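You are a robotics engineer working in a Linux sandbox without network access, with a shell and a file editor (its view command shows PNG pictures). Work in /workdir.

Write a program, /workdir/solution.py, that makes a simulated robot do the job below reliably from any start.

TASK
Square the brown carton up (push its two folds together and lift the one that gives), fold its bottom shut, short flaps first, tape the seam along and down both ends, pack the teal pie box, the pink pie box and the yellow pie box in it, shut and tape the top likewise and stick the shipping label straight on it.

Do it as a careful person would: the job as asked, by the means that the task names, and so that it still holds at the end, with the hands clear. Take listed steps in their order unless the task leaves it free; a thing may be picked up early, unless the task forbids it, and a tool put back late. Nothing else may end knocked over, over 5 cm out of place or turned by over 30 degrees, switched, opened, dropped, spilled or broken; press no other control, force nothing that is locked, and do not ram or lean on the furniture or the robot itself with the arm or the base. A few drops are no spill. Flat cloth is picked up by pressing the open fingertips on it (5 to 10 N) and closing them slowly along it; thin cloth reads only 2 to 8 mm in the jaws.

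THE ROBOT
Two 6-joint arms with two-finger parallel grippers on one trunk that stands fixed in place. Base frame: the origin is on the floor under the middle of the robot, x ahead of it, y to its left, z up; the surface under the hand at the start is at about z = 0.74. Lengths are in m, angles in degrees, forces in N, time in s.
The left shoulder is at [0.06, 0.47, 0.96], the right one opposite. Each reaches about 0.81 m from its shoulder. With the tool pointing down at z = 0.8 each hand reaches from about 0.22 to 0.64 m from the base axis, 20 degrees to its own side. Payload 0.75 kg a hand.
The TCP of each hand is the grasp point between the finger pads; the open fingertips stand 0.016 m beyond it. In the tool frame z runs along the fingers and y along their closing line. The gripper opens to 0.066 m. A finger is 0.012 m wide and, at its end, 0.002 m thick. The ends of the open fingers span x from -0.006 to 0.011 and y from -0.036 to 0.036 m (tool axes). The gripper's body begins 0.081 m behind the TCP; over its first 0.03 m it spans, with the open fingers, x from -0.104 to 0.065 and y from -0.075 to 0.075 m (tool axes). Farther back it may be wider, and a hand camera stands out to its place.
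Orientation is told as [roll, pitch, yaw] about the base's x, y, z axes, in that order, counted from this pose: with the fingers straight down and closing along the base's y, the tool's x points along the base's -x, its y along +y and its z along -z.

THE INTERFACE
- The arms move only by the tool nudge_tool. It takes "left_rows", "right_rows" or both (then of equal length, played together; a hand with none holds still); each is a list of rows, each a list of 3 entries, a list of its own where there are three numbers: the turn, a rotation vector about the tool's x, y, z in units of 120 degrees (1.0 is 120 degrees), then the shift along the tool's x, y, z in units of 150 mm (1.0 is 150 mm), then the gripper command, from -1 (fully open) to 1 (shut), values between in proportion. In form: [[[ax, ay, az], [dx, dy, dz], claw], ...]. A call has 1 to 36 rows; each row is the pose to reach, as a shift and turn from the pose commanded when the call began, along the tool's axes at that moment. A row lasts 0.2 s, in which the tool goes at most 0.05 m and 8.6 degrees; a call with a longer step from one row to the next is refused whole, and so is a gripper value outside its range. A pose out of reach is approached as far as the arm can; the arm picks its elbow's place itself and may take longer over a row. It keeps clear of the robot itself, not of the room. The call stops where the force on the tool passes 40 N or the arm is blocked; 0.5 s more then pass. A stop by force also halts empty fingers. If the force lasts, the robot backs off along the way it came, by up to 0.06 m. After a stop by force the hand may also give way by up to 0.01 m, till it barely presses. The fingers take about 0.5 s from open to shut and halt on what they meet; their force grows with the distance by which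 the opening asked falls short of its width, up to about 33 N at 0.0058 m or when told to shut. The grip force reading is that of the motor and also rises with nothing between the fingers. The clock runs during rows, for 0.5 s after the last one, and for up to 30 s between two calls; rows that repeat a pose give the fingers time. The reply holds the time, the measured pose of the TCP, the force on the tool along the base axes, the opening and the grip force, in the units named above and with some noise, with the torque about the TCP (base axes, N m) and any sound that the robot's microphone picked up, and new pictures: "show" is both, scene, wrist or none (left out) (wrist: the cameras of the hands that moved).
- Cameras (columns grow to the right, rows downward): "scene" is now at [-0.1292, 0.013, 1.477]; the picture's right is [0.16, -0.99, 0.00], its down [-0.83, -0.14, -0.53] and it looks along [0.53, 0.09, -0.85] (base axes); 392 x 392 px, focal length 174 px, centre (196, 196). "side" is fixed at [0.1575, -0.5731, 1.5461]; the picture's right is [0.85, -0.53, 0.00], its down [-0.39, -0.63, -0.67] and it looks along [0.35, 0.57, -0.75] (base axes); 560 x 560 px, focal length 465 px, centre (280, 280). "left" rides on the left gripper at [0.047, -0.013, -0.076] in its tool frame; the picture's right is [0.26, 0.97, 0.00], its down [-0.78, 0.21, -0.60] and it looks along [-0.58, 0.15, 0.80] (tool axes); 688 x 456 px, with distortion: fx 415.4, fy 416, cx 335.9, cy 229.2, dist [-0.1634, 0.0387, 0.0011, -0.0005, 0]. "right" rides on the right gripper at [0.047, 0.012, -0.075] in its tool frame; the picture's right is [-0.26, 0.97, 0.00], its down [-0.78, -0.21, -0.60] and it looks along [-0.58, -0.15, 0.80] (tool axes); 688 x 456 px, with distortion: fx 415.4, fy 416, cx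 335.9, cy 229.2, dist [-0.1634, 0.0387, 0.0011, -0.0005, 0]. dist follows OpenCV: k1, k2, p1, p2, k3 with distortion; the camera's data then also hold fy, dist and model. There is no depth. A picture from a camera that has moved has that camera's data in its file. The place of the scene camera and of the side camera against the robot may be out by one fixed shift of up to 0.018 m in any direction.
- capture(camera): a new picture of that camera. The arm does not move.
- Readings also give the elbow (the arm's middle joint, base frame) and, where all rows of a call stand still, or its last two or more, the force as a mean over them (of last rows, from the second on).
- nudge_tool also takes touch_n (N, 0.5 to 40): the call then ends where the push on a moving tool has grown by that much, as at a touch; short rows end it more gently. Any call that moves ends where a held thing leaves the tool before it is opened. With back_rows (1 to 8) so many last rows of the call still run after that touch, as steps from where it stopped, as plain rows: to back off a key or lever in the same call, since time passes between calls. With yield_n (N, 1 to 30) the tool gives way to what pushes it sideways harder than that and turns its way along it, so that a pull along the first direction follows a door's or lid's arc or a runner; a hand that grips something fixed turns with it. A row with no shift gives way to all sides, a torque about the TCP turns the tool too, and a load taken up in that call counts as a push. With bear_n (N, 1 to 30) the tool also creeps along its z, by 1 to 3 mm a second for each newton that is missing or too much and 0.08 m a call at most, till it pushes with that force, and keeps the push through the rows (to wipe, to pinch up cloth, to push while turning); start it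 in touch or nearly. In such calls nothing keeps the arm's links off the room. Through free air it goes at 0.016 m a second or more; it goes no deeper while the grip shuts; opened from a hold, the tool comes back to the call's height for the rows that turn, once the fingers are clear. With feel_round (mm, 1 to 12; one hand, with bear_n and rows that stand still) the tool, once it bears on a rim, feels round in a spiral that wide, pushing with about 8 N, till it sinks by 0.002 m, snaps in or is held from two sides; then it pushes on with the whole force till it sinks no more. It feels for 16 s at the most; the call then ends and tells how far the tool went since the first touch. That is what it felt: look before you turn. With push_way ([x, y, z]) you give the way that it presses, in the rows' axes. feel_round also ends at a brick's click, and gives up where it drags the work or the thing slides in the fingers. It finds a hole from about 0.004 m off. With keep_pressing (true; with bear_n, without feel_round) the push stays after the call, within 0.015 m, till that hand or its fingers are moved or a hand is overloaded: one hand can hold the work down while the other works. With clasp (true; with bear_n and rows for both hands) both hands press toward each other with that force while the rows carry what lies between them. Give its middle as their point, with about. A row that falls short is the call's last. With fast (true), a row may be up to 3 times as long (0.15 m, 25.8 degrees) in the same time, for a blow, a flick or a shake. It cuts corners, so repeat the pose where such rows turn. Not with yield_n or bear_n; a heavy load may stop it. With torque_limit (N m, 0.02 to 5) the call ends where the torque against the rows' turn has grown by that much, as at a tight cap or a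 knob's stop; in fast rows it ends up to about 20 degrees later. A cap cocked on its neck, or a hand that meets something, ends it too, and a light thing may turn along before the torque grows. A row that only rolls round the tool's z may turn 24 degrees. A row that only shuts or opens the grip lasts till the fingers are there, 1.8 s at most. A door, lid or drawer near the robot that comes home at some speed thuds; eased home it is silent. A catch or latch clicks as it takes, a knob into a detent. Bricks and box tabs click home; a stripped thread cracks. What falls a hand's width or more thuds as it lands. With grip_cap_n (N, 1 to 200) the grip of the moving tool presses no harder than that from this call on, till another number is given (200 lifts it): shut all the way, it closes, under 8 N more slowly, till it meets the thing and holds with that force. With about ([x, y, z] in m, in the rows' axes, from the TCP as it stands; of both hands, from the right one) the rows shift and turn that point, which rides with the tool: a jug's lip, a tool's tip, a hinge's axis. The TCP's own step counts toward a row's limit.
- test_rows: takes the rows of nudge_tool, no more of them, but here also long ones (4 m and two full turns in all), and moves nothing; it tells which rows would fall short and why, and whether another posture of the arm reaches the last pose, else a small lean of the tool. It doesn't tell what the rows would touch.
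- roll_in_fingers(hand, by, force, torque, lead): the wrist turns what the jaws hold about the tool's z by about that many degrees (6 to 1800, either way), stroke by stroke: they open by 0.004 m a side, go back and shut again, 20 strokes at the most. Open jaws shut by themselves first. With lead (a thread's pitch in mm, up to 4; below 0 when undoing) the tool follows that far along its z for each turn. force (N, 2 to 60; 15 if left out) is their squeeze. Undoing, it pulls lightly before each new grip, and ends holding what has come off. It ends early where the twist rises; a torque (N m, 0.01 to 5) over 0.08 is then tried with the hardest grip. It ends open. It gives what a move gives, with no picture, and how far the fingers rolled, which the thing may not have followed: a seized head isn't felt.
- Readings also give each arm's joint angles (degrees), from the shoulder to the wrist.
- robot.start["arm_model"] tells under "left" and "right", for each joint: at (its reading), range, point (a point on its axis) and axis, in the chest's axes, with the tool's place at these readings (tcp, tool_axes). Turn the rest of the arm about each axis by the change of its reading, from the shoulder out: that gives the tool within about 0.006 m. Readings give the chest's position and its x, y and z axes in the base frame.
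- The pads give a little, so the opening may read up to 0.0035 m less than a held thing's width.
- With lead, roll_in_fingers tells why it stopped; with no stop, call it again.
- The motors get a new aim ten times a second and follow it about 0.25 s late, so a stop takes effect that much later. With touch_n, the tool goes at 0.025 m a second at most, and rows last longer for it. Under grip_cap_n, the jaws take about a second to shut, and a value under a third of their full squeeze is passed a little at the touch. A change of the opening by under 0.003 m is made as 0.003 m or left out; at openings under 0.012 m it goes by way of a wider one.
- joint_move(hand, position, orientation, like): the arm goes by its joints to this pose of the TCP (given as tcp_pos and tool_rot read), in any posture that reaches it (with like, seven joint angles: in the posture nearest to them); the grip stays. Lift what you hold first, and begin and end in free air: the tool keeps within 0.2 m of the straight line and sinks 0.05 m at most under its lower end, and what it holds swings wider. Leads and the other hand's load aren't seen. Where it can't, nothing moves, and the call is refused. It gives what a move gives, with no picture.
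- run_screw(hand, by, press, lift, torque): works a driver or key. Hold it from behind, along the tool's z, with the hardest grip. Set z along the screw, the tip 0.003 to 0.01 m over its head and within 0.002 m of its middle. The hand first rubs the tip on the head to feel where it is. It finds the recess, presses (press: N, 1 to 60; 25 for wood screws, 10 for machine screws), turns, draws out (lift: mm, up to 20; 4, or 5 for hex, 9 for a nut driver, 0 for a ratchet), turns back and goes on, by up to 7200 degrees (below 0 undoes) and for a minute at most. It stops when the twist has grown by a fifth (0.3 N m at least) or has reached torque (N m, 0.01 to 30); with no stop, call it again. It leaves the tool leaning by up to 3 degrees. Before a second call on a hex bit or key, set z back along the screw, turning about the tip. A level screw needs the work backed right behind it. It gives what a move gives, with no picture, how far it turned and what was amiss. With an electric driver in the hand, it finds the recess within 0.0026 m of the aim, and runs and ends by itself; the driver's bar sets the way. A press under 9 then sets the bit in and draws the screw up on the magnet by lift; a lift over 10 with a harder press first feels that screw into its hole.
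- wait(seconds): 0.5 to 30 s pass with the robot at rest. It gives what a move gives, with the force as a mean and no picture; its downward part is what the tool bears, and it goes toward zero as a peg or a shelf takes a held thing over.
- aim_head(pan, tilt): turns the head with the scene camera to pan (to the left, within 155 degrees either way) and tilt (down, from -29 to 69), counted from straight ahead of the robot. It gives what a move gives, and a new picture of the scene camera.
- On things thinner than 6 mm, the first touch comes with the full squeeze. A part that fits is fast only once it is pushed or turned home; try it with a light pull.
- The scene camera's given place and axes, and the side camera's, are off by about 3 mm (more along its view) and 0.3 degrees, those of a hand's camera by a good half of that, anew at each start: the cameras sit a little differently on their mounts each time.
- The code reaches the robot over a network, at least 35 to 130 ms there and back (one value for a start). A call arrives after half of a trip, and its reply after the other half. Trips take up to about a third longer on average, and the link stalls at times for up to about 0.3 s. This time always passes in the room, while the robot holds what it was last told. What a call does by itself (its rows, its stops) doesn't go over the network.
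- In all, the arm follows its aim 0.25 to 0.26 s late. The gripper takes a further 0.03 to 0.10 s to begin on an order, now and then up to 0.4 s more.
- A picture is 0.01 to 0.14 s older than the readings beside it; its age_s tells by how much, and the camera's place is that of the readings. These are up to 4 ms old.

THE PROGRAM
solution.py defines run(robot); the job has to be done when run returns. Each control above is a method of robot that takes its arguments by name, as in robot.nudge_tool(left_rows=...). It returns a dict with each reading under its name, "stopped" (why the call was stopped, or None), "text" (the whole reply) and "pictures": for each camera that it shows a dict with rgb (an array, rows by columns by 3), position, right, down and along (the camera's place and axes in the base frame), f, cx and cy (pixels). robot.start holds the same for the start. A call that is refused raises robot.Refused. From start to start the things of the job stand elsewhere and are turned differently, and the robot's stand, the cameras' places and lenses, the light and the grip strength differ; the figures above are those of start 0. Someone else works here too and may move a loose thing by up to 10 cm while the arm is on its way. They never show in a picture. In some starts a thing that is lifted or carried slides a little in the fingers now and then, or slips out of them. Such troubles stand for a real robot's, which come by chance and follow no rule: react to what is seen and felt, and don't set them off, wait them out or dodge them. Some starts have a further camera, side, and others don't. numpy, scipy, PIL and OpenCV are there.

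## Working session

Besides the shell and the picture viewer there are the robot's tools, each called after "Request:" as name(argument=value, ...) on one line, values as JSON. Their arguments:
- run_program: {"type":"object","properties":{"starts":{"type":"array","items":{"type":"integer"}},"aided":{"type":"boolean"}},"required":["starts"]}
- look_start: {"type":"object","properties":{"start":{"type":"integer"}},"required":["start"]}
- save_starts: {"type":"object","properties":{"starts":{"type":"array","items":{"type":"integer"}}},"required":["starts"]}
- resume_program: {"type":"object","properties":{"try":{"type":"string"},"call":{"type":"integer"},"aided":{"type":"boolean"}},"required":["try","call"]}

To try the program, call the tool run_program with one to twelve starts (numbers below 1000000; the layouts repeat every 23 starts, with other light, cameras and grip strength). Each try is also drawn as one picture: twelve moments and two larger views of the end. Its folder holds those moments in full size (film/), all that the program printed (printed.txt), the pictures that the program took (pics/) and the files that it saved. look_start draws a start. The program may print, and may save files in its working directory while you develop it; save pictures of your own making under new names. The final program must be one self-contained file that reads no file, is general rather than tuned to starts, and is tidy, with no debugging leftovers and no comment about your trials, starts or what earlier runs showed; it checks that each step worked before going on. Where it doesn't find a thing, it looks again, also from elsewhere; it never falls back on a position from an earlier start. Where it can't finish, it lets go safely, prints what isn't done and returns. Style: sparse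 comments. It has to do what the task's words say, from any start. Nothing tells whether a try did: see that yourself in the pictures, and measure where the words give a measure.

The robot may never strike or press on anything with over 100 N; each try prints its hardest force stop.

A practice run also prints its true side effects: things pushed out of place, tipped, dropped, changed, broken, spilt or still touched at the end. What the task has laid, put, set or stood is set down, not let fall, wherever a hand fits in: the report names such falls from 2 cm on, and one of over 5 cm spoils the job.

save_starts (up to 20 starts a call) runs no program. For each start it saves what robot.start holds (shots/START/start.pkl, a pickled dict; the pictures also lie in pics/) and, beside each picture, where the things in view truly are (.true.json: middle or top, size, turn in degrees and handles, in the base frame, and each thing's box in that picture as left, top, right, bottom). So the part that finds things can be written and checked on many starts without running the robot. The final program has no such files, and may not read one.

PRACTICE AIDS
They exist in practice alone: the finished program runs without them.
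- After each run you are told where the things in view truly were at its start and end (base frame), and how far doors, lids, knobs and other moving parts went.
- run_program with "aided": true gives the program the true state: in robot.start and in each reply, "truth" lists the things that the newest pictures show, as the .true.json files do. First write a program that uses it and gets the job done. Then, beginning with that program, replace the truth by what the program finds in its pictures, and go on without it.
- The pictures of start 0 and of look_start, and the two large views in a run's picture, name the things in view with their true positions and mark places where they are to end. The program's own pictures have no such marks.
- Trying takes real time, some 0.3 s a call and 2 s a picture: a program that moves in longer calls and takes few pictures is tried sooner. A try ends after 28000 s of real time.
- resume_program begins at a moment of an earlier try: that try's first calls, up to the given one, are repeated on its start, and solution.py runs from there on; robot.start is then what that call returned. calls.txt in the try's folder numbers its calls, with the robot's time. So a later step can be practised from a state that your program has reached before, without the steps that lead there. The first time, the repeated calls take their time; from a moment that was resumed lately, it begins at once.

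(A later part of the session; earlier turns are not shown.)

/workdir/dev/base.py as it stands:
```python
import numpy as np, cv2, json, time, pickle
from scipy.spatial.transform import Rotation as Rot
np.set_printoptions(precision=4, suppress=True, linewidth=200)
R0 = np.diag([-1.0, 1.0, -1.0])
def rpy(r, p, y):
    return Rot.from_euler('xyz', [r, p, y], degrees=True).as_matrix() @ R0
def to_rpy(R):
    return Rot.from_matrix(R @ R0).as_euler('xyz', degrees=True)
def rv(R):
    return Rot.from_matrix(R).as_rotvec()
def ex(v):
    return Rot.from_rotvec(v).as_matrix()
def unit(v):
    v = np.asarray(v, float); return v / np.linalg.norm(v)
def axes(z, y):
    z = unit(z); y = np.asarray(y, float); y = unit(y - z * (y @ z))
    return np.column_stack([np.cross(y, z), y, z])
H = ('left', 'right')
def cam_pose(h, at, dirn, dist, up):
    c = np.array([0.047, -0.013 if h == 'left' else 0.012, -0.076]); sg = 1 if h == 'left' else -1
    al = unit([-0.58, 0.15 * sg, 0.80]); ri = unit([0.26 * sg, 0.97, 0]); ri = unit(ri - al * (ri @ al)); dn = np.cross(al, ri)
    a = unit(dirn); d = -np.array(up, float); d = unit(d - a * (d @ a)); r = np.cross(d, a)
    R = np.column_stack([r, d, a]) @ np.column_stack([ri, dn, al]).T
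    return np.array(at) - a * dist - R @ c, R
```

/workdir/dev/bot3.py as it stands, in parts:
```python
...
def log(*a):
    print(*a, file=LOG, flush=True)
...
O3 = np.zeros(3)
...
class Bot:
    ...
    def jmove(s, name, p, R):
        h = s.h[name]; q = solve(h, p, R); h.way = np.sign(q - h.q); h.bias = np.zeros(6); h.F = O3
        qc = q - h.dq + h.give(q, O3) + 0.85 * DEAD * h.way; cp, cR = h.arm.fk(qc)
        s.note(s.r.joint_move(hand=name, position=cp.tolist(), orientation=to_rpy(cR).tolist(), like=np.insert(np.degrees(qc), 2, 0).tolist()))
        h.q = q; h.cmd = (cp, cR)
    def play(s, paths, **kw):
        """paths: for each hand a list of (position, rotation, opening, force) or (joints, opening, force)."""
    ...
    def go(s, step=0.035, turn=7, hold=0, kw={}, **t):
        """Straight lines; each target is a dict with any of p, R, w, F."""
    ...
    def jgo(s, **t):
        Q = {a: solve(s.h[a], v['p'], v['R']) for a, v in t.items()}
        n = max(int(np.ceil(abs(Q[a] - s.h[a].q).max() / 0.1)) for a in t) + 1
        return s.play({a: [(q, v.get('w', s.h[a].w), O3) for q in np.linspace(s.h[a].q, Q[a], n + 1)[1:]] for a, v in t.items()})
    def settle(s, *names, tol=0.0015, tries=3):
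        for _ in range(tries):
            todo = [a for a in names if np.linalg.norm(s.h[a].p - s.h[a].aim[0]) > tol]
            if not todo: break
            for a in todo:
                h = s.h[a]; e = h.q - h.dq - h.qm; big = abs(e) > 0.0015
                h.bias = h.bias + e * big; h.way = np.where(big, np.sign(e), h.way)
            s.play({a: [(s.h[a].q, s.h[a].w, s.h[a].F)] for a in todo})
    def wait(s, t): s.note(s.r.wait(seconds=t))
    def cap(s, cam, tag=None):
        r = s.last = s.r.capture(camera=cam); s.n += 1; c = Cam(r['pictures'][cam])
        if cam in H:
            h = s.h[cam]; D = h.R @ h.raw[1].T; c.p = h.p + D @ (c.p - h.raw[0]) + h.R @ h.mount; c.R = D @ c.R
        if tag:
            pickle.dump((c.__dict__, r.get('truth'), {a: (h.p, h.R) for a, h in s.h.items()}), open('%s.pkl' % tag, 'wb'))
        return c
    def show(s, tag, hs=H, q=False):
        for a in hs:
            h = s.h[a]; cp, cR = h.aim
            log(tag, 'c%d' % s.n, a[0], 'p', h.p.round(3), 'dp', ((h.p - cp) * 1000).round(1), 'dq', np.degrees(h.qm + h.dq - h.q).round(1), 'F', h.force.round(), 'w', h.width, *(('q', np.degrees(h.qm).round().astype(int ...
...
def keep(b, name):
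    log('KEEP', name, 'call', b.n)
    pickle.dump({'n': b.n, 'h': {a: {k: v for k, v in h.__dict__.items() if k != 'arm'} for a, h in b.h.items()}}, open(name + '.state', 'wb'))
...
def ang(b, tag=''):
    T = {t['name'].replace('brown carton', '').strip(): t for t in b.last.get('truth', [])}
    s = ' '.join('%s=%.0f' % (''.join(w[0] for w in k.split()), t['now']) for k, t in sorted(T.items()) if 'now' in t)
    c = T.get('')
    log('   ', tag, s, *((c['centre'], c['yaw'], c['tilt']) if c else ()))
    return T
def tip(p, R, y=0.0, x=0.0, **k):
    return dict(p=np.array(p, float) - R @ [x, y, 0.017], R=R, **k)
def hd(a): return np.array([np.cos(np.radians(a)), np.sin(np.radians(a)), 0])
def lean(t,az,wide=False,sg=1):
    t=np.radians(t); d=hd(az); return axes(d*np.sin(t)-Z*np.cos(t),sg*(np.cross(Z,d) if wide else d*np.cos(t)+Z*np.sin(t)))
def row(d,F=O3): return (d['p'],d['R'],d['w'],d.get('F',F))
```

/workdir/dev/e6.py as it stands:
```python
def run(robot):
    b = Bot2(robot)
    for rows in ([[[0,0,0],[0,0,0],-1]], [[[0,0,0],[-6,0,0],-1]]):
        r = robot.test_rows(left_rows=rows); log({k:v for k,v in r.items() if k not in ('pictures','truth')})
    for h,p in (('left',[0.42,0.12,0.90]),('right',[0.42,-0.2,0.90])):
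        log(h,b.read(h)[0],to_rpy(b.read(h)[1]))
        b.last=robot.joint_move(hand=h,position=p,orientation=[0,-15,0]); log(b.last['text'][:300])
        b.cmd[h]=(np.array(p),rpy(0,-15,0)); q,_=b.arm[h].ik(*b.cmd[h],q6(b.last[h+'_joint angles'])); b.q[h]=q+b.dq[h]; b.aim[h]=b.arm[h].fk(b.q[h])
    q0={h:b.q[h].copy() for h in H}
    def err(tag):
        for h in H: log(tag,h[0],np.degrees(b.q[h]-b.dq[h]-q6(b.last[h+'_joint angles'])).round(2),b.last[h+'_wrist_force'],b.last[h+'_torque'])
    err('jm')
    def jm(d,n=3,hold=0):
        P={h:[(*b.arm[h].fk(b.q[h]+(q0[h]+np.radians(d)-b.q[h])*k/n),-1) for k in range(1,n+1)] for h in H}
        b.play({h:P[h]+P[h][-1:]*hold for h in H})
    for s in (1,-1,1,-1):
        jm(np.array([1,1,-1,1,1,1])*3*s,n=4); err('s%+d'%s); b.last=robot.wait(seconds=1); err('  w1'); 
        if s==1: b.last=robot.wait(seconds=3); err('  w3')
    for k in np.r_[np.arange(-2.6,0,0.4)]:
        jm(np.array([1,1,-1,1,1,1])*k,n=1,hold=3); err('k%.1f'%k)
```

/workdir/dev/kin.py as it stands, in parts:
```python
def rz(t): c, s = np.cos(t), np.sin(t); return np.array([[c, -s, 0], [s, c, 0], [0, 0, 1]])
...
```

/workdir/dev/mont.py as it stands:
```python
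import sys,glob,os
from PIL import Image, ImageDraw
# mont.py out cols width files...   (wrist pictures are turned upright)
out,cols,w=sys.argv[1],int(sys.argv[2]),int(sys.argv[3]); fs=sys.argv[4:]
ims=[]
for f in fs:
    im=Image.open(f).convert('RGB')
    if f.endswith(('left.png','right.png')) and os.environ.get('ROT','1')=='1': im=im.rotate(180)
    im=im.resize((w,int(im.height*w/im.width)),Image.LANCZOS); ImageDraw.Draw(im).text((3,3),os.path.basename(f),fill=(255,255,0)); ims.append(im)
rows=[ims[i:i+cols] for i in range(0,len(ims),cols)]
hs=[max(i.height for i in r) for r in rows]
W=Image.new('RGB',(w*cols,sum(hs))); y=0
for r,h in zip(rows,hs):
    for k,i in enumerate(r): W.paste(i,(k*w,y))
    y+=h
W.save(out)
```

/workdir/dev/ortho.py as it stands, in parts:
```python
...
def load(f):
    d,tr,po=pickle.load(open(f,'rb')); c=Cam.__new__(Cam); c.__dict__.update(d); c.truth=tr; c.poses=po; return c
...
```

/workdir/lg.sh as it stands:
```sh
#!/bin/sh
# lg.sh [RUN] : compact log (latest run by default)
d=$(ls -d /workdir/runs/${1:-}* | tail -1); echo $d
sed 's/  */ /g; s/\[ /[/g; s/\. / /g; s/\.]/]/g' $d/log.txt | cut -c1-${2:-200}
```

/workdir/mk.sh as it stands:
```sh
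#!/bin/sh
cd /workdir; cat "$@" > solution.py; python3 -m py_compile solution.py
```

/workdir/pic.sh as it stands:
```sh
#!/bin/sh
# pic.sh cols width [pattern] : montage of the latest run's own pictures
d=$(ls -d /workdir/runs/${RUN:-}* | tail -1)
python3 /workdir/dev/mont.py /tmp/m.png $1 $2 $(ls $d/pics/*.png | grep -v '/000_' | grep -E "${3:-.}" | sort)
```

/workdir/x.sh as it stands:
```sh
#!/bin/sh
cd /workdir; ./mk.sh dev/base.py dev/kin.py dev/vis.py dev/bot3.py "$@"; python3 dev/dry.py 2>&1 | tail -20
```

View /tmp/m.png

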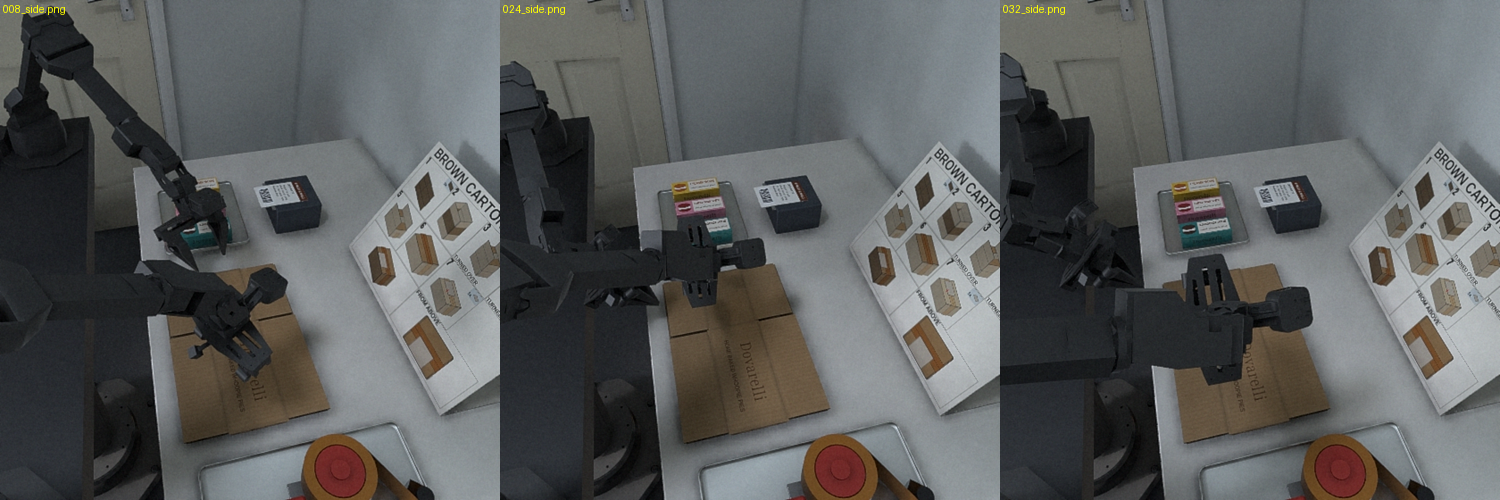

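```bash
cd /workdir
cat dev/e13.py; cat > dev/e15.py <<'E'
def probe(b,name,p,R):
    h=b.h[name]; cp,cR=h.cmd
    r=b.r.test_rows(**{name+'_rows':[[(np.degrees(rv(cR.T@R))/120).tolist(),(cR.T@(p-cp)/0.15).tolist(),1]]}); b.n+=1
    return r['text'].replace('\n',' | ')[:300]
def run(robot):
    b = Bot(robot)
    RL=lean(48,-3,sg=-1); RR=lean(45,90,sg=1); w=0.06; X=0.40; Y=-0.09
    b.jmove('left',tip([0.33,Y,0.84],RL)['p'],RL); b.jmove('right',tip([X,-0.335,0.82],RR,-w/2)['p'],RR)
    if hasattr(robot,'test_rows'):
        for x in (0.34,0.325,0.31,0.29):
            log(x,probe(b,'left',tip([x,Y,0.744],RL)['p'],RL))
    b.go(left=tip([0.325,Y,0.765],RL,w=0), right=tip([X,-0.335,0.765],RR,-w/2,w=w)); b.show('a')
    b.go(left=tip([0.33,Y,0.748],RL), right=tip([X,-0.335,0.742],RR,-w/2),step=0.006); b.settle('left')
    b.go(left=tip([0.342,Y,0.748],RL),step=0.003); b.go(left=tip([0.345,Y,0.744],RL),step=0.002)
    b.go(left=dict(F=[0,0,-9]),hold=1); b.show('press',['left'],q=True)
    b.go(right=tip([X,-0.312,0.742],RR,-w/2),step=0.004)
    def P(a):
        r=np.interp(a,[0,30],[0.142,0.132]); a=np.radians(a)
        return tip([X,-0.17-r*np.cos(a)-0.0035*np.sin(a),0.7435+r*np.sin(a)-0.0035*np.cos(a)],RR,-w/2,w=w)
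    def mv(a,c,n=None):
        b.play({'right':[row(P(t)) for t in np.linspace(a,c,n or int(abs(a-c)/5)+1)]}); return ang(b,'%d'%c)
    mv(1,90); b.cap('side'); ang(b); mv(90,20); b.wait(2); ang(b,'rest')
    mv(20,90)
    for i in range(3): b.wait(30)
    ang(b); mv(90,20); b.wait(2); ang(b,'rest after hold'); b.wait(30); ang(b,'30 s later')
    for i in range(3):
        mv(20,90); mv(90,20); b.wait(1); ang(b,'cycle')
E
./x.sh dev/e15.py
```

```text
def run(robot):
    b = Bot(robot)
    RL=lean(48,-3,sg=-1); RR=lean(45,90,sg=1); w=0.06; X=0.40; Y=-0.09
    b.jmove('left',[0.33,-0.08,0.86],RL); b.jmove('right',[X,-0.33,0.86],RR); b.show('jm',q=True)
    b.go(left=tip([0.325,Y,0.765],RL,0,w=0.0), right=tip([X,-0.335,0.765],RR,-w/2,w=w),hold=2)
    b.go(left=tip([0.33,Y,0.748],RL), right=tip([X,-0.335,0.742],RR,-w/2),step=0.006); b.settle('left')
    b.go(left=tip([0.342,Y,0.748],RL),step=0.003); b.go(left=tip([0.345,Y,0.744],RL),step=0.002)
    b.go(left=dict(F=[0,0,-9]),hold=1); b.show('press',['left'])
    b.go(right=tip([X,-0.312,0.742],RR,-w/2),step=0.004)
    def P(a):
        r=np.interp(a,[0,30],[0.142,0.132]); a=np.radians(a)
        return tip([X,-0.17-r*np.cos(a)-0.0035*np.sin(a),0.7435+r*np.sin(a)-0.0035*np.cos(a)],RR,-w/2,w=w)
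    def mv(a,c,n=None):
        b.play({'right':[row(P(t)) for t in np.linspace(a,c,n or int(abs(a-c)/5)+1)]}); return ang(b,'%d'%c).get('right wall',{'now':0})['now']
    a0=1
    for a in (60,90,110,130):
        mv(a0,a); b.show('a%d'%a)
        if a in(90,130): b.cap('side')
        if a==90: keep(b,'90'); b.wait(5)
        for k in range(6):
            a0=a-18; now=mv(a,a0); a=a0
            if now>a0+6: break
        b.wait(5); ang(b,'after 5s')
    b.cap('side'); keep(b,'end')
```

Request:
run_program(starts=[22], aided=true)

```text
start 22: the program ran to its end; ended at 184 s after 33 calls; force stops 0; side effects: order carton back bottom is still touched; order carton front bottom is still touched; picture: runs/021_start22/film.png
truly, at the start (base frame, m): brown carton middle [0.465, -0.065, 0.742], turned -90.0 degrees; pie box middle [0.43, 0.125, 0.762], turned 0.0 degrees; brown carton inside top [0.42, -0.065, 0.818], turned -90.0 degrees; pie box middle [0.43, 0.205, 0.762], turned 0.0 degrees; pie box middle [0.43, 0.285, 0.762], turned 0.0 degrees; shipping label middle [0.62, 0.16, 0.815], turned -90.0 degrees; order tray middle [0.43, 0.205, 0.745], turned -90.0 degrees; brown carton left bottom flap middle [0.38, -0.035, 0.748], turned to 0.0 degrees (shut 90.0, open 0.0); brown carton front bottom flap middle [0.376, -0.065, 0.742], turned to 0.0 degrees (shut 90.0, open 0.0); brown carton back bottom flap middle [0.376, -0.215, 0.751], turned to 0.0 degrees (shut 90.0, open 0.0); brown carton left wall middle [0.465, -0.035, 0.748], turned to 2.0 degrees (shut 90.0, open 0.0); brown carton right bottom flap middle [0.38, -0.245, 0.744], turned to -0.0 degrees (shut 90.0, open 0.0); brown carton back wall middle [0.465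, -0.215, 0.751], turned to 178.0 degrees (shut 90.0, open 0.0); brown carton right wall middle [0.465, -0.245, 0.744], turned to 2.0 degrees (shut 90.0, open 0.0); label feeder middle [0.646, 0.16, 0.777], turned -90.0 degrees; brown carton left top flap middle [0.55, -0.035, 0.748], turned to 0.0 degrees (shut 90.0, open 0.0)
truly, at the end (base frame, m): brown carton middle [0.465, -0.065, 0.742], turned -90.0 degrees; pie box middle [0.43, 0.125, 0.762], turned 0.0 degrees; brown carton inside top [0.421, -0.065, 0.819], turned -90.0 degrees; pie box middle [0.43, 0.205, 0.762], turned 0.0 degrees; pie box middle [0.43, 0.285, 0.762], turned 0.0 degrees; shipping label middle [0.62, 0.16, 0.815], turned -90.0 degrees; brown carton front bottom flap middle [0.376, -0.065, 0.742], turned to -0.0 degrees (shut 90.0, open 0.0); brown carton right bottom flap middle [0.381, -0.234, 0.784], turned to 1.4 degrees (shut 90.0, open 0.0); brown carton left bottom flap middle [0.38, -0.022, 0.786], turned to -0.0 degrees (shut 90.0, open 0.0); brown carton right wall middle [0.466, -0.234, 0.783], turned to 33.2 degrees (shut 90.0, open 0.0); brown carton back bottom flap middle [0.377, -0.191, 0.828], turned to 0.1 degrees (shut 90.0, open 0.0); brown carton back wall middle [0.466, -0.191, 0.828], turned to 146.8 degrees (shut 90.0, open 0.0); brown carton left wall middle [0.465, -0.022, 0.786], turned to 33.2 degrees (shut 90.0, open 0.0); brown carton right top flap middle [0.551, -0.234, 0.783], turned to -0.0 degrees (shut 90.0, open 0.0); brown carton back top flap middle [0.555, -0.19, 0.828], turned to 0.0 degrees (shut 90.0, open 0.0); tool tray middle [0.5, -0.47, 0.745], turned -90.0 degrees
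truly, parts that move: brown carton left bottom flap turns from 90 (shut) to 0 (open) degrees: 0 at the start, 0 to 0 on the way, -0 at the end; brown carton front bottom flap turns from 90 (shut) to 0 (open) degrees: 0 at the start, 0 to 0 on the way, -0 at the end; brown carton back bottom flap turns from 90 (shut) to 0 (open) degrees: 0 at the start, 0 to 0.1 on the way, 0.1 at the end; brown carton left wall turns from 90 (shut) to 0 (open) degrees: 2 at the start, 2 to 88.6 on the way, 33.2 at the end; brown carton right bottom flap turns from 90 (shut) to 0 (open) degrees: -0 at the start, -0 to 1.5 on the way, 1.4 at the end; brown carton back wall turns from 90 (shut) to 0 (open) degrees: 178 at the start, 91.4 to 178 on the way, 146.8 at the end; brown carton right wall turns from 90 (shut) to 0 (open) degrees: 2 at the start, 2 to 88.6 on the way, 33.2 at the end; brown carton left top flap turns from 90 (shut) to 0 (open) degrees: 0 at the start, 0 to 0 on the way, 0 at the end
```

```bash
cd /workdir; ./lg.sh "" 330
```

```text
/workdir/runs/021_start22
0.34 every row is in reach
0.325 every row is in reach
0.31 left hand would fall short: row 1 (row 1: the arm would meet the robot's body; short by 0.026 m and 0.0 degrees; no clear posture reaches the last pose from here; it does with the tool turned by [-7.0, 11.0, -8.0] degrees about the base axes)
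0.29 left hand would fall short: row 1 (row 1: the arm would meet the robot's body; short by 0.073 m and 0.0 degrees; no clear posture reaches the last pose from here)
a c7 l p [0.312 -0.091 0.78 ] dp [-0 -1.7 3.1] dq [0 -0.3 -0 -0 0.2 0 ] F [-2 13 4] w 0.0
a c7 r p [0.398 -0.327 0.799] dp [-1.6 -1.3 0.6] dq [-0.1 -0.4 0.4 -0.3 -0.1 0.1] F [-4 0 3] w 0.06
press c12 l p [0.332 -0.092 0.756] dp [-0.4 -2.3 0.7] dq [0.1 0.2 -0.6 0 -0 -0.2] F [-4 9 22] w 0.0 q [78 67 51 125 -63 10]
 90 bbf=0 btf=0 bw=91 fbf=-0 ftf=0 lbf=-0 lw=89 rbf=2 rtf=-0 rw=89 [0.465, -0.065, 0.742] -90.0 0
 bbf=0 btf=0 bw=91 fbf=-0 ftf=0 lbf=-0 lw=89 rbf=2 rtf=-0 rw=89 [0.465, -0.065, 0.742] -90.0 0
 20 bbf=0 btf=0 bw=148 fbf=-0 lbf=-0 lw=32 rbf=1 rtf=-0 rw=32 [0.465, -0.065, 0.742] -90.0 0
 rest bbf=0 btf=0 bw=148 fbf=-0 lbf=-0 lw=32 rbf=1 rtf=-0 rw=32 [0.465, -0.065, 0.742] -90.0 0
 90 bbf=0 btf=0 bw=92 fbf=-0 ftf=0 lbf=-0 lw=88 rbf=1 rtf=-0 rw=88 [0.465, -0.065, 0.742] -90.0 0
 bbf=0 btf=0 bw=92 fbf=-0 ftf=-0 lbf=-0 lw=88 rbf=1 rtf=-0 rw=88 [0.465, -0.065, 0.742] -90.0 0
 20 bbf=0 btf=0 bw=147 fbf=-0 lbf=-0 lw=33 rbf=1 rtf=-0 rw=33 [0.465, -0.065, 0.742] -90.0 0
 rest after hold bbf=0 btf=0 bw=147 fbf=-0 lbf=-0 lw=33 rbf=1 rtf=-0 rw=33 [0.465, -0.065, 0.742] -90.0 0
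 30 s later bbf=0 btf=0 bw=147 fbf=-0 lbf=-0 lw=33 rbf=1 rtf=-0 rw=33 [0.465, -0.065, 0.742] -90.0 0
 90 bbf=0 btf=0 bw=92 fbf=-0 ftf=-0 lbf=-0 lw=88 rbf=1 rtf=-0 rw=88 [0.465, -0.065, 0.742] -90.0 0
 20 bbf=0 btf=0 bw=146 fbf=-0 lbf=-0 lw=34 rbf=1 rtf=-0 rw=34 [0.465, -0.065, 0.742] -90.0 0
 cycle bbf=0 btf=0 bw=146 fbf=-0 lbf=-0 lw=34 rbf=1 rtf=-0 rw=34 [0.465, -0.065, 0.742] -90.0 0
 90 bbf=0 btf=0 bw=92 fbf=-0 ftf=0 lbf=-0 lw=88 rbf=1 rtf=-0 rw=88 [0.465, -0.065, 0.742] -90.0 0
 20 bbf=0 btf=0 bw=147 fbf=-0 lbf=-0 lw=33 rbf=1 rtf=-0 rw=33 [0.465, -0.065, 0.742] -90.0 0
 cycle bbf=0 btf=0 bw=147 fbf=-0 lbf=-0 lw=33 rbf=1 rtf=-0 rw=33 [0.465, -0.065, 0.742] -90.0 0
 90 bbf=0 btf=0 bw=92 fbf=-0 ftf=0 lbf=-0 lw=88 rbf=1 rtf=-0 rw=88 [0.465, -0.065, 0.742] -90.0 0
 20 bbf=0 btf=0 bw=147 fbf=-0 lbf=-0 lw=33 rbf=1 rtf=-0 rw=33 [0.465, -0.065, 0.742] -90.0 0
 cycle bbf=0 btf=0 bw=147 fbf=-0 lbf=-0 lw=33 rbf=1 rtf=-0 rw=33 [0.465, -0.065, 0.742] -90.0 0
```

```bash
cd /workdir
cat > dev/lay.py <<'E'
import json,glob,numpy as np,pickle
def layout(s):
    T={}
    for f in sorted(glob.glob('/workdir/shots/%d/pics/*.true.json'%s)):
        d=json.load(open(f)); d=d if isinstance(d,list) else d.get('things',d.get('truth'))
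        for t in d:
            k=t['name']
            if k=='pie box': k='pie%.3f%.3f'%tuple(t['centre'][:2])
            T[k]=t
    return T
if __name__=='__main__':
    print(json.dumps({k:v for k,v in layout(22).items() if 'carton ' not in k})[:2500])
    for s in range(23):
        T=layout(s); f=lambda k:'(%.2f %.2f %4.0f)'%(*T[k].get('centre',T[k].get('top'))[:2],T[k].get('yaw',0)) if k in T else '(--)'
        print(s,'C',f('brown carton'),'tray',f('order tray'),'feed',f('label feeder'),'tool',f('tool tray'),'gun',f('red tape gun'),'leaf',f('leaflet'),'pies',*[f(k) for k in T if k.startswith('pie')])
E
python3 dev/lay.py
```

```text
{"brown carton": {"name": "brown carton", "centre": [0.465, -0.065, 0.742], "size": [0.21, 0.101, 0.004], "yaw": -90.0, "tilt": 0, "foot_top_z": [0.74, 0.743]}, "pie0.4300.125": {"name": "pie box", "centre": [0.43, 0.125, 0.762], "size": [0.118, 0.048, 0.036], "yaw": 0.0, "tilt": 0, "foot_top_z": [0.744, 0.78], "box": [200, 243, 260, 279]}, "pie0.4300.205": {"name": "pie box", "centre": [0.43, 0.205, 0.762], "size": [0.118, 0.048, 0.036], "yaw": 0.0, "tilt": 0, "foot_top_z": [0.744, 0.78], "box": [196, 219, 253, 251]}, "pie0.4300.285": {"name": "pie box", "centre": [0.43, 0.285, 0.762], "size": [0.118, 0.048, 0.036], "yaw": 0.0, "tilt": 0, "foot_top_z": [0.744, 0.78], "box": [192, 198, 246, 229]}, "shipping label": {"name": "shipping label", "centre": [0.62, 0.16, 0.815], "size": [0.076, 0.114, 0.0], "yaw": -90.0, "tilt": 0, "foot_top_z": [0.814, 0.816], "box": [284, 203, 345, 233]}, "order tray": {"name": "order tray", "centre": [0.43, 0.205, 0.745], "size": [0.24, 0.2, 0.011], "yaw": -90.0, "tilt": 0, "foot_top_z": [0.74, 0.751], "box": [175, 203, 280, 287]}, "label feeder": {"name": "label feeder", "centre": [0.646, 0.16, 0.777],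 "size": [0.12, 0.118, 0.075], "yaw": -90.0, "tilt": 0, "foot_top_z": [0.74, 0.815], "box": [293, 196, 361, 262]}}
0 C (0.45 -0.08 -101) tray (0.44 0.21  -83) feed (0.65 0.20 -119) tool (--) gun (--) leaf (--) pies (0.45 0.14    7) (0.44 0.21    7) (0.43 0.29    7)
1 C (0.46 -0.15  -88) tray (0.42 0.20 -106) feed (--) tool (--) gun (--) leaf (--) pies (0.40 0.12  -16) (0.42 0.20  -16) (0.45 0.28  -16)
2 C (0.52 -0.12  -90) tray (0.45 0.22   -2) feed (0.70 0.11  -90) tool (--) gun (--) leaf (--) pies (0.53 0.22   88) (0.45 0.22   88) (0.37 0.23   88)
3 C (0.48 -0.09  -95) tray (0.43 0.21 -102) feed (--) tool (--) gun (--) leaf (--) pies (0.41 0.13  -12) (0.43 0.21  -12) (0.44 0.28  -12)
4 C (0.46 -0.07  -87) tray (0.45 0.18   85) feed (--) tool (--) gun (--) leaf (--) pies (0.45 0.27  175) (0.45 0.18  175) (0.44 0.11  175)
5 C (0.47 -0.10 -105) tray (0.44 0.28  -89) feed (0.68 0.14  -79) tool (--) gun (--) leaf (--) pies (0.44 0.20    1) (0.44 0.28    1) (0.43 0.36    1)
6 C (0.45 -0.12  -81) tray (--) feed (--) tool (--) gun (--) leaf (--) pies (0.38 0.23  -95) (0.46 0.22  -95) (0.54 0.21  -95)
7 C (0.44 -0.06  -82) tray (0.41 0.21  -94) feed (--) tool (--) gun (--) leaf (--) pies (0.41 0.13   -4) (0.41 0.21   -4) (0.42 0.29   -4)
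8 C (0.36 -0.08  -91) tray (0.40 0.23 -111) feed (--) tool (--) gun (--) leaf (--) pies (0.37 0.15  -21) (0.40 0.23  -21) (0.42 0.30  -21)
9 C (0.43 -0.10 -103) tray (0.45 0.19  -92) feed (0.69 0.15 -119) tool (--) gun (--) leaf (--) pies (0.45 0.11   -2) (0.45 0.19   -2) (0.45 0.27   -2)
10 C (0.37 -0.12  -76) tray (0.40 0.22 -116) feed (--) tool (--) gun (--) leaf (--) pies (0.36 0.15  -26) (0.40 0.22  -26) (0.43 0.29  -26)
11 C (0.40 -0.13  -64) tray (0.41 0.20 -108) feed (0.64 0.12  -92) tool (--) gun (--) leaf (--) pies (0.39 0.12  -18) (0.41 0.20  -18) (0.44 0.27  -18)
12 C (0.48 -0.13 -100) tray (0.46 0.15    3) feed (--) tool (--) gun (--) leaf (--) pies (0.54 0.16   93) (0.46 0.15   93) (0.38 0.15   93)
13 C (0.45 -0.07  -96) tray (0.47 0.20  -93) feed (--) tool (--) gun (--) leaf (--) pies (0.46 0.12   -3) (0.47 0.20   -3) (0.47 0.28   -3)
14 C (0.42 -0.09 -118) tray (0.41 0.20   13) feed (--) tool (--) gun (--) leaf (--) pies (0.49 0.22  103) (0.41 0.20  103) (0.33 0.19  103)
15 C (0.39 -0.13  -44) tray (0.38 0.21    3) feed (0.58 0.17  -90) tool (--) gun (--) leaf (--) pies (0.45 0.22   93) (0.38 0.21   93) (0.29 0.21   93)
16 C (0.48 -0.13  -89) tray (0.39 0.17  169) feed (0.63 0.10 -108) tool (--) gun (--) leaf (--) pies (0.31 0.19 -101) (0.39 0.17 -101) (0.47 0.16 -101)
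17 C (0.45 -0.10  -94) tray (0.43 0.25   -7) feed (--) tool (--) gun (--) leaf (--) pies (0.51 0.24   83) (0.43 0.25   83) (0.35 0.26   83)
18 C (0.47 -0.08  -68) tray (0.42 0.20  -76) feed (0.69 0.12  -85) tool (--) gun (--) leaf (--) pies (0.44 0.12   14) (0.42 0.20   14) (0.40 0.28   14)
19 C (0.50 -0.13 -120) tray (0.45 0.18  -93) feed (--) tool (--) gun (--) leaf (--) pies (0.45 0.10   -3) (0.45 0.18   -3) (0.46 0.26   -3)
20 C (0.49 -0.08 -112) tray (0.43 0.20  -90) feed (--) tool (--) gun (--) leaf (--) pies (0.43 0.12    0) (0.43 0.20    0) (0.43 0.28    0)
21 C (0.47 -0.07  -90) tray (0.43 0.20  -90) feed (0.65 0.16  -90) tool (--) gun (--) leaf (--) pies (0.43 0.12    0) (0.43 0.20    0) (0.43 0.28    0)
22 C (0.47 -0.07  -90) tray (0.43 0.20  -90) feed (0.65 0.16  -90) tool (--) gun (--) leaf (--) pies (0.43 0.12    0) (0.43 0.20    0) (0.43 0.28    0)
```

```bash
cd /workdir; cat > dev/st.py <<'E'
def things(b,cams=('side',)):
    T={}
    for c in cams:
        b.cap(c); T.update({t['name'].replace('brown carton', '').strip(): t for t in b.last.get('truth', [])})
    return T
def straddle(W,A,th,w=None):
    t=np.radians(th); w=w or float(np.interp(th,[30,90],[0.036,0.06]))
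    D=(w/2-0.0035/np.cos(t/2))/np.tan(t/2)
    R=A@lean(90-th/2,90,sg=1)
    return dict(p=W(0,0.21+0.15*np.cos(t),0.0035+0.15*np.sin(t))+R[:,2]*(D-0.017),R=R,w=w)
def frame(c,yaw):
    e,n=hd(yaw),hd(yaw+90); o=np.r_[c[:2],0.74]-0.105*e
    return (lambda x,s,h: o+n*x+e*s+Z*h), rz(np.radians(yaw+90))
def crack(b,c,yaw):
    W,A=frame(c,yaw); RL=A@lean(48,-3,sg=-1); RR=A@lean(45,90,sg=1); w=0.06; X=-0.065; S=0.13
    b.jmove('left',tip(W(-0.135,S,0.10),RL)['p'],RL); b.jmove('right',tip(W(X,0.375,0.08),RR,-w/2)['p'],RR)
    b.go(left=tip(W(-0.138,S,0.025),RL,w=0), right=tip(W(X,0.375,0.025),RR,-w/2,w=w))
    b.go(left=tip(W(-0.135,S,0.008),RL), right=tip(W(X,0.375,0.002),RR,-w/2),step=0.006); b.settle('left')
    b.go(left=tip(W(-0.123,S,0.008),RL),step=0.003); b.go(left=tip(W(-0.12,S,0.004),RL),step=0.002)
    b.go(left=dict(F=[0,0,-9]),hold=1)
    b.go(right=tip(W(X,0.352,0.002),RR,-w/2),step=0.004)
    def P(a):
        r=np.interp(a,[0,30],[0.142,0.132]); a=np.radians(a)
        return tip(W(X,0.21+r*np.cos(a)+0.0035*np.sin(a),0.0035+r*np.sin(a)-0.0035*np.cos(a)),RR,-w/2,w=w)
    b.play({'right':[row(P(t)) for t in np.r_[np.linspace(1,92,19),np.linspace(87,30,10)]]})
    b.go(right=dict(by=A@[0,-0.04,0.0]),left=dict(F=O3,by=A@[-0.005,0,0.005])); b.go(left=dict(by=A@[-0.01,0.02,0.06]))
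def square(b,c,yaw,shift,top=152):
    W,A=frame(c,yaw); RL=A@lean(50,-90,True,1)
    s=straddle(W,A,33); b.go(right=dict(s,p=s['p']-s['R'][:,2]*0.055,w=0.06))
    b.go(left=dict(by=[0,0.05,0.05])); b.jgo(left=tip(W(0,-0.025,0.07),RL,w=0.06)); b.go(left=tip(W(0,-0.02,0.02),RL)); b.go(left=tip(W(0,-0.015,0.004),RL,x=0.004),step=0.006)
    b.go(left=tip(W(0,-0.003,0.004),RL,x=0.004),right=s,step=0.01); b.show('in',q=True); b.cap('side'); ang(b)
    def R_(t,f,W=W):
        d=straddle(W,A,t); return row(d,f*d['R'][:,2])
    b.play({'right':[R_(t,1.5) for t in np.linspace(33,88,12)]}); b.show('88'); b.cap('side'); ang(b)
    b.go(left=dict(by=hd(yaw)*shift),right=dict(by=hd(yaw)*shift),step=0.015); b.show('shift'); b.cap('side'); ang(b)
    W,A=frame(np.array(c)+hd(yaw)*shift,yaw); d=straddle(W,A,92)
    b.go(right=dict(d,F=[0,0,-4]+hd(yaw)*-1)); b.go(left=dict(by=A@[0,0.03,0.03])); b.go(left=dict(by=A@[-0.1,0.1,0.12])); b.cap('side'); ang(b)
    b.play({'right':[row(straddle(W,A,t),Z*-np.interp(t,[92,130],[4,1.5])) for t in np.linspace(92,top,13)]}); b.show('top'); b.cap('side'); ang(b)
    b.play({'right':[row(straddle(W,A,t),Z*-np.interp(t,[92,130],[0,1])) for t in np.linspace(top,88,13)]}); ang(b)
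    b.go(right=dict(by=A@[0,-0.04,0.04],F=O3)); b.cap('side'); ang(b)
E
cat > dev/e16.py <<'E'
def run(robot):
    b = Bot(robot); c=[0.465,-0.065,0.742]
    crack(b,c,-90); keep(b,'crack'); b.cap('side'); ang(b)
    square(b,c,-90,0.085); keep(b,'sq')
E
./x.sh dev/st.py dev/e16.py
```

```text
(no output)
```

Request:
run_program(starts=[22], aided=true)

```text
start 22: the program ran to its end; ended at 54 s after 35 calls; force stops 0; side effects: order tray was pushed out of place; picture: runs/022_start22/film.png
truly, at the start (base frame, m): brown carton middle [0.465, -0.065, 0.742], turned -90.0 degrees; pie box middle [0.43, 0.125, 0.762], turned 0.0 degrees; brown carton inside top [0.42, -0.065, 0.818], turned -90.0 degrees; pie box middle [0.43, 0.205, 0.762], turned 0.0 degrees; pie box middle [0.43, 0.285, 0.762], turned 0.0 degrees; shipping label middle [0.62, 0.16, 0.815], turned -90.0 degrees; order tray middle [0.43, 0.205, 0.745], turned -90.0 degrees; brown carton left bottom flap middle [0.38, -0.035, 0.748], turned to 0.0 degrees (shut 90.0, open 0.0); brown carton front bottom flap middle [0.376, -0.065, 0.742], turned to 0.0 degrees (shut 90.0, open 0.0); brown carton back bottom flap middle [0.376, -0.215, 0.751], turned to 0.0 degrees (shut 90.0, open 0.0); brown carton left wall middle [0.465, -0.035, 0.748], turned to 2.0 degrees (shut 90.0, open 0.0); brown carton right bottom flap middle [0.38, -0.245, 0.744], turned to -0.0 degrees (shut 90.0, open 0.0); brown carton back wall middle [0.465, -0.215, 0.751], turned to 178.0 degrees (shut 90.0, open 0.0); brown carton right wall middle [0.465, -0.245, 0.744], turned to 2.0 degrees (shut 90.0, open 0.0); label feeder middle [0.646, 0.16, 0.777], turned -90.0 degrees; brown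 carton left top flap middle [0.55, -0.035, 0.748], turned to 0.0 degrees (shut 90.0, open 0.0)
truly, at the end (base frame, m): brown carton middle [0.511, -0.146, 0.742], turned 177.0 degrees; pie box middle [0.433, 0.043, 0.762], turned -1.0 degrees; brown carton inside top [0.513, -0.101, 0.818], turned 177.0 degrees; pie box middle [0.434, 0.133, 0.762], turned 0.0 degrees; pie box middle [0.434, 0.213, 0.762], turned 0.0 degrees; shipping label middle [0.62, 0.16, 0.815], turned -90.0 degrees; brown carton back top flap middle [0.367, -0.228, 0.8], turned to -1.2 degrees (shut 90.0, open 0.0); brown carton back bottom flap middle [0.375, -0.05, 0.8], turned to -1.2 degrees (shut 90.0, open 0.0); order tray middle [0.434, 0.133, 0.745], turned -90.0 degrees; brown carton left top flap middle [0.543, -0.232, 0.773], turned to -1.0 degrees (shut 90.0, open 0.0); brown carton front top flap middle [0.506, -0.234, 0.742], turned to 1.1 degrees (shut 90.0, open 0.0); brown carton back wall middle [0.371, -0.139, 0.799], turned to 159.0 degrees (shut 90.0, open 0.0); brown carton left wall middle [0.546, -0.147, 0.772], turned to 21.0 degrees (shut 90.0, open 0.0); red tape gun middle [0.499, -0.47, 0.773], turned 0.0 degrees; tool tray middle [0.5, -0.47, 0.745], turned -90.0 degrees; brown carton front bottom flap middle [0.515, -0.057, 0.742], turned to 0.0 degrees (shut 90.0, open 0.0)
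truly, parts that move: brown carton left bottom flap turns from 90 (shut) to 0 (open) degrees: 0 at the start, -1.1 to 0.4 on the way, -0.6 at the end; brown carton front bottom flap turns from 90 (shut) to 0 (open) degrees: 0 at the start, -1.6 to 1.4 on the way, 0 at the end; brown carton back bottom flap turns from 90 (shut) to 0 (open) degrees: 0 at the start, -1.3 to 0.1 on the way, -1.2 at the end; brown carton left wall turns from 90 (shut) to 0 (open) degrees: 2 at the start, 2 to 31.1 on the way, 21 at the end; brown carton right bottom flap turns from 90 (shut) to 0 (open) degrees: -0 at the start, -0 to 1.4 on the way, 1.3 at the end; brown carton back wall turns from 90 (shut) to 0 (open) degrees: 178 at the start, 148.9 to 178 on the way, 159 at the end; brown carton right wall turns from 90 (shut) to 0 (open) degrees: 2 at the start, 2 to 31.1 on the way, 24.3 at the end; brown carton left top flap turns from 90 (shut) to 0 (open) degrees: 0 at the start, -1.1 to 0 on the way, -1 at the end
```

```bash
cd /workdir; ./lg.sh "" 200; ./pic.sh 4 420
```

```text
/workdir/runs/022_start22
KEEP crack call 14
 bbf=0 btf=0 bw=156 fbf=1 lbf=0 lw=24 rbf=1 rtf=-0 rw=24 [0.449, -0.041, 0.772] -90.0 14
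in c21 l p [0.478 0.056 0.772] dp [13.1 2.2 14.2] dq [-1 -0.9 -0.9 0.1 0.3 2.2] F [-7 7 13] w 0.0603 q [32 51 83 77 40 -116]
in c21 r p [0.466 -0.264 0.817] dp [1.4 0.1 1.7] dq [0 -0.2 -0.1 0.1 -0 0.2] F [-6 -1 4] w 0.0371 q [2 44 105 85 75 -56]
 bbf=-1 btf=-1 bw=151 fbf=-0 ftf=1 lbf=-1 ltf=-1 lw=29 rtf=1 [0.508, -0.092, 0.742] -166.0 0
88 c23 l p [0.478 0.055 0.772] dp [13.2 1.7 14.1] dq [-0.9 -0.9 -0.9 0.2 0.2 2.3] F [-6 8 13] w 0.06
88 c23 r p [0.462 -0.165 0.885] dp [-2.5 4 -2.1] dq [0.6 0.3 0 0.2 -0.2 -0.2] F [0 -1 -4] w 0.0589
 bbf=-1 btf=-1 bw=151 fbf=0 ftf=1 lbf=-1 ltf=-1 lw=29 rtf=1 [0.508, -0.091, 0.742] -166.0 0
shift c25 l p [0.485 -0.026 0.774] dp [20.2 5.1 16.3] dq [-1.5 -0.8 -1.2 0.1 -0 2 ] F [-8 11 15] w 0.06
shift c25 r p [0.461 -0.251 0.885] dp [-3.8 3.1 -2.1] dq [0.5 0.1 0.2 -0.3 0.1 0.6] F [10 3 -4] w 0.0589
 bbf=-1 btf=-1 bw=153 fbf=0 ftf=1 lbf=-1 ltf=-1 lw=27 rtf=1 [0.509, -0.147, 0.742] 177.0 0
 bbf=-1 btf=-1 bw=153 fbf=0 ftf=1 lbf=-1 ltf=-1 lw=27 rtf=1 [0.509, -0.147, 0.742] 177.0 0
top c31 l p [0.366 0.098 0.909] dp [1.4 -0.8 0.7] dq [-0 0.1 -0.3 -0.1 0.1 0.3] F [6 -6 -5] w 0.06
top c31 r p [0.463 -0.127 0.825] dp [-2 -1.5 -1.4] dq [0.1 -0.2 0.5 -0.3 -0.1 0.3] F [-8 -6 2] w 0.0589
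 bbf=-1 btf=-1 bw=158 fbf=0 ftf=1 lbf=-1 ltf=-1 lw=22 rtf=1 [0.51, -0.146, 0.742] 177.0 0
 bbf=-1 btf=-1 bw=159 ftf=1 lbf=-1 ltf=-1 lw=21 rtf=1 [0.511, -0.146, 0.742] 177.0 0
 bbf=-1 btf=-1 bw=159 fbf=0 ftf=1 ltf=-1 lw=21 [0.511, -0.146, 0.742] 177.0 0
KEEP sq call 35
```

View /tmp/m.png

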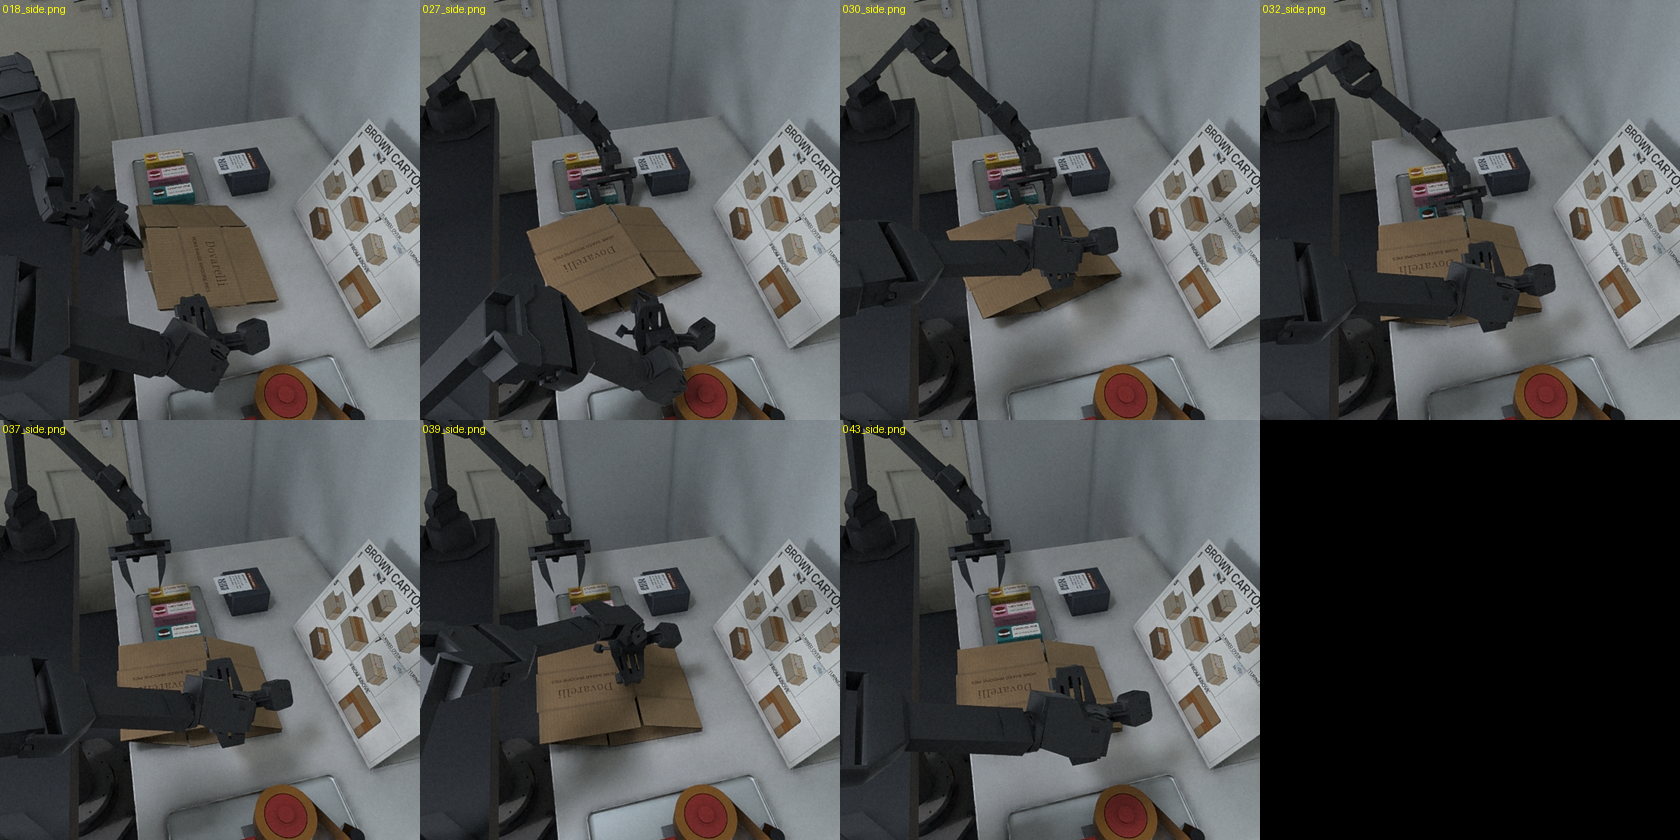

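```bash
cd /workdir; ls runs/022_start22/film; cat runs/022_start22/calls.txt | cut -c1-150 | head -16; python3 dev/mont.py /tmp/m.png 4 420 $(ls runs/022_start22/film/*.png | head -4)
```

```text
00_0s.png
01_7s.png
02_13s.png
03_13s.png
04_24s.png
05_29s.png
06_34s.png
07_42s.png
08_47s.png
09_47s.png
10_53s.png
11_54s.png
1 4.6 s joint_move
2 6.6 s joint_move
3 7.8 s nudge_tool
4 9.1 s nudge_tool
5 9.9 s nudge_tool
6 10.7 s nudge_tool
7 11.4 s nudge_tool
8 13.0 s nudge_tool
9 14.1 s nudge_tool
10 15.9 s nudge_tool
11 17.6 s nudge_tool
12 24.0 s nudge_tool
13 25.6 s nudge_tool
14 26.5 s nudge_tool
15 26.6 s capture
16 28.1 s nudge_tool
```

View /tmp/m.png

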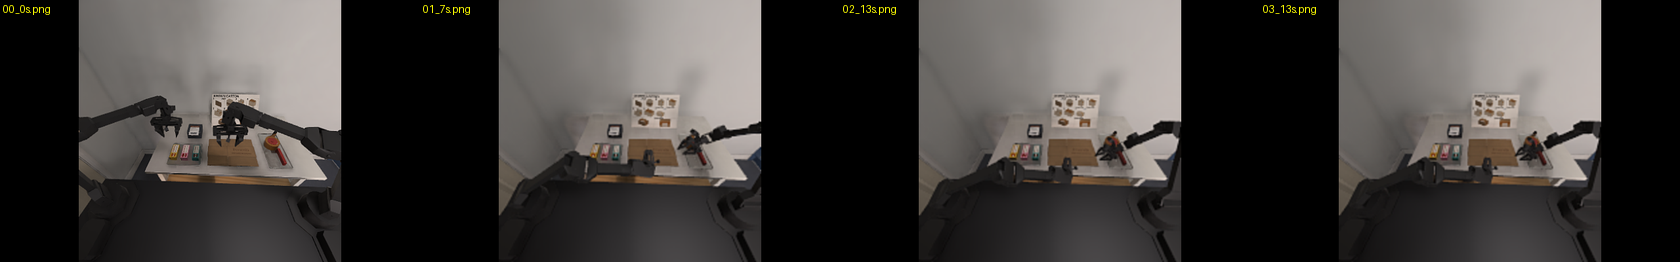

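```bash
cd /workdir; cat > dev/e17.py <<'E'
def run(robot):
    b = Bot(robot); c=[0.465,-0.065,0.742]; yaw=-90
    def tp(tag): log(tag,'tip',((b.L.p+b.L.R[:,2]*0.017)*1000).round(1),'F',b.L.force.round(),'w',b.L.width); ang(b)
    W,A=frame(c,yaw); RL=A@lean(48,-3,sg=-1); RR=A@lean(45,90,sg=1); w=0.06; X=-0.065; S=0.13
    b.jmove('left',tip(W(-0.135,S,0.10),RL)['p'],RL); b.jmove('right',tip(W(X,0.375,0.08),RR,-w/2)['p'],RR)
    b.go(left=tip(W(-0.138,S,0.025),RL,w=0), right=tip(W(X,0.375,0.025),RR,-w/2,w=w))
    b.go(left=tip(W(-0.135,S,0.008),RL), right=tip(W(X,0.375,0.002),RR,-w/2),step=0.006); b.settle('left'); b.cap('side'); tp('a')
    b.go(left=tip(W(-0.123,S,0.008),RL),step=0.003); tp('b'); b.go(left=tip(W(-0.12,S,0.004),RL),step=0.002); tp('c')
    b.go(left=dict(F=[0,0,-9]),hold=1); tp('press'); b.cap('left')
    b.go(right=tip(W(X,0.352,0.002),RR,-w/2),step=0.004); tp('under')
    def P(a):
        r=np.interp(a,[0,30],[0.142,0.132]); a=np.radians(a)
        return tip(W(X,0.21+r*np.cos(a)+0.0035*np.sin(a),0.0035+r*np.sin(a)-0.0035*np.cos(a)),RR,-w/2,w=w)
    b.cap('side')
    for a in range(0,60,10):
        b.play({'right':[row(P(t)) for t in (a+5,a+10)]}); tp(a+10)
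    b.cap('left')
E
./x.sh dev/st.py dev/e17.py
```

```text
(no output)
```

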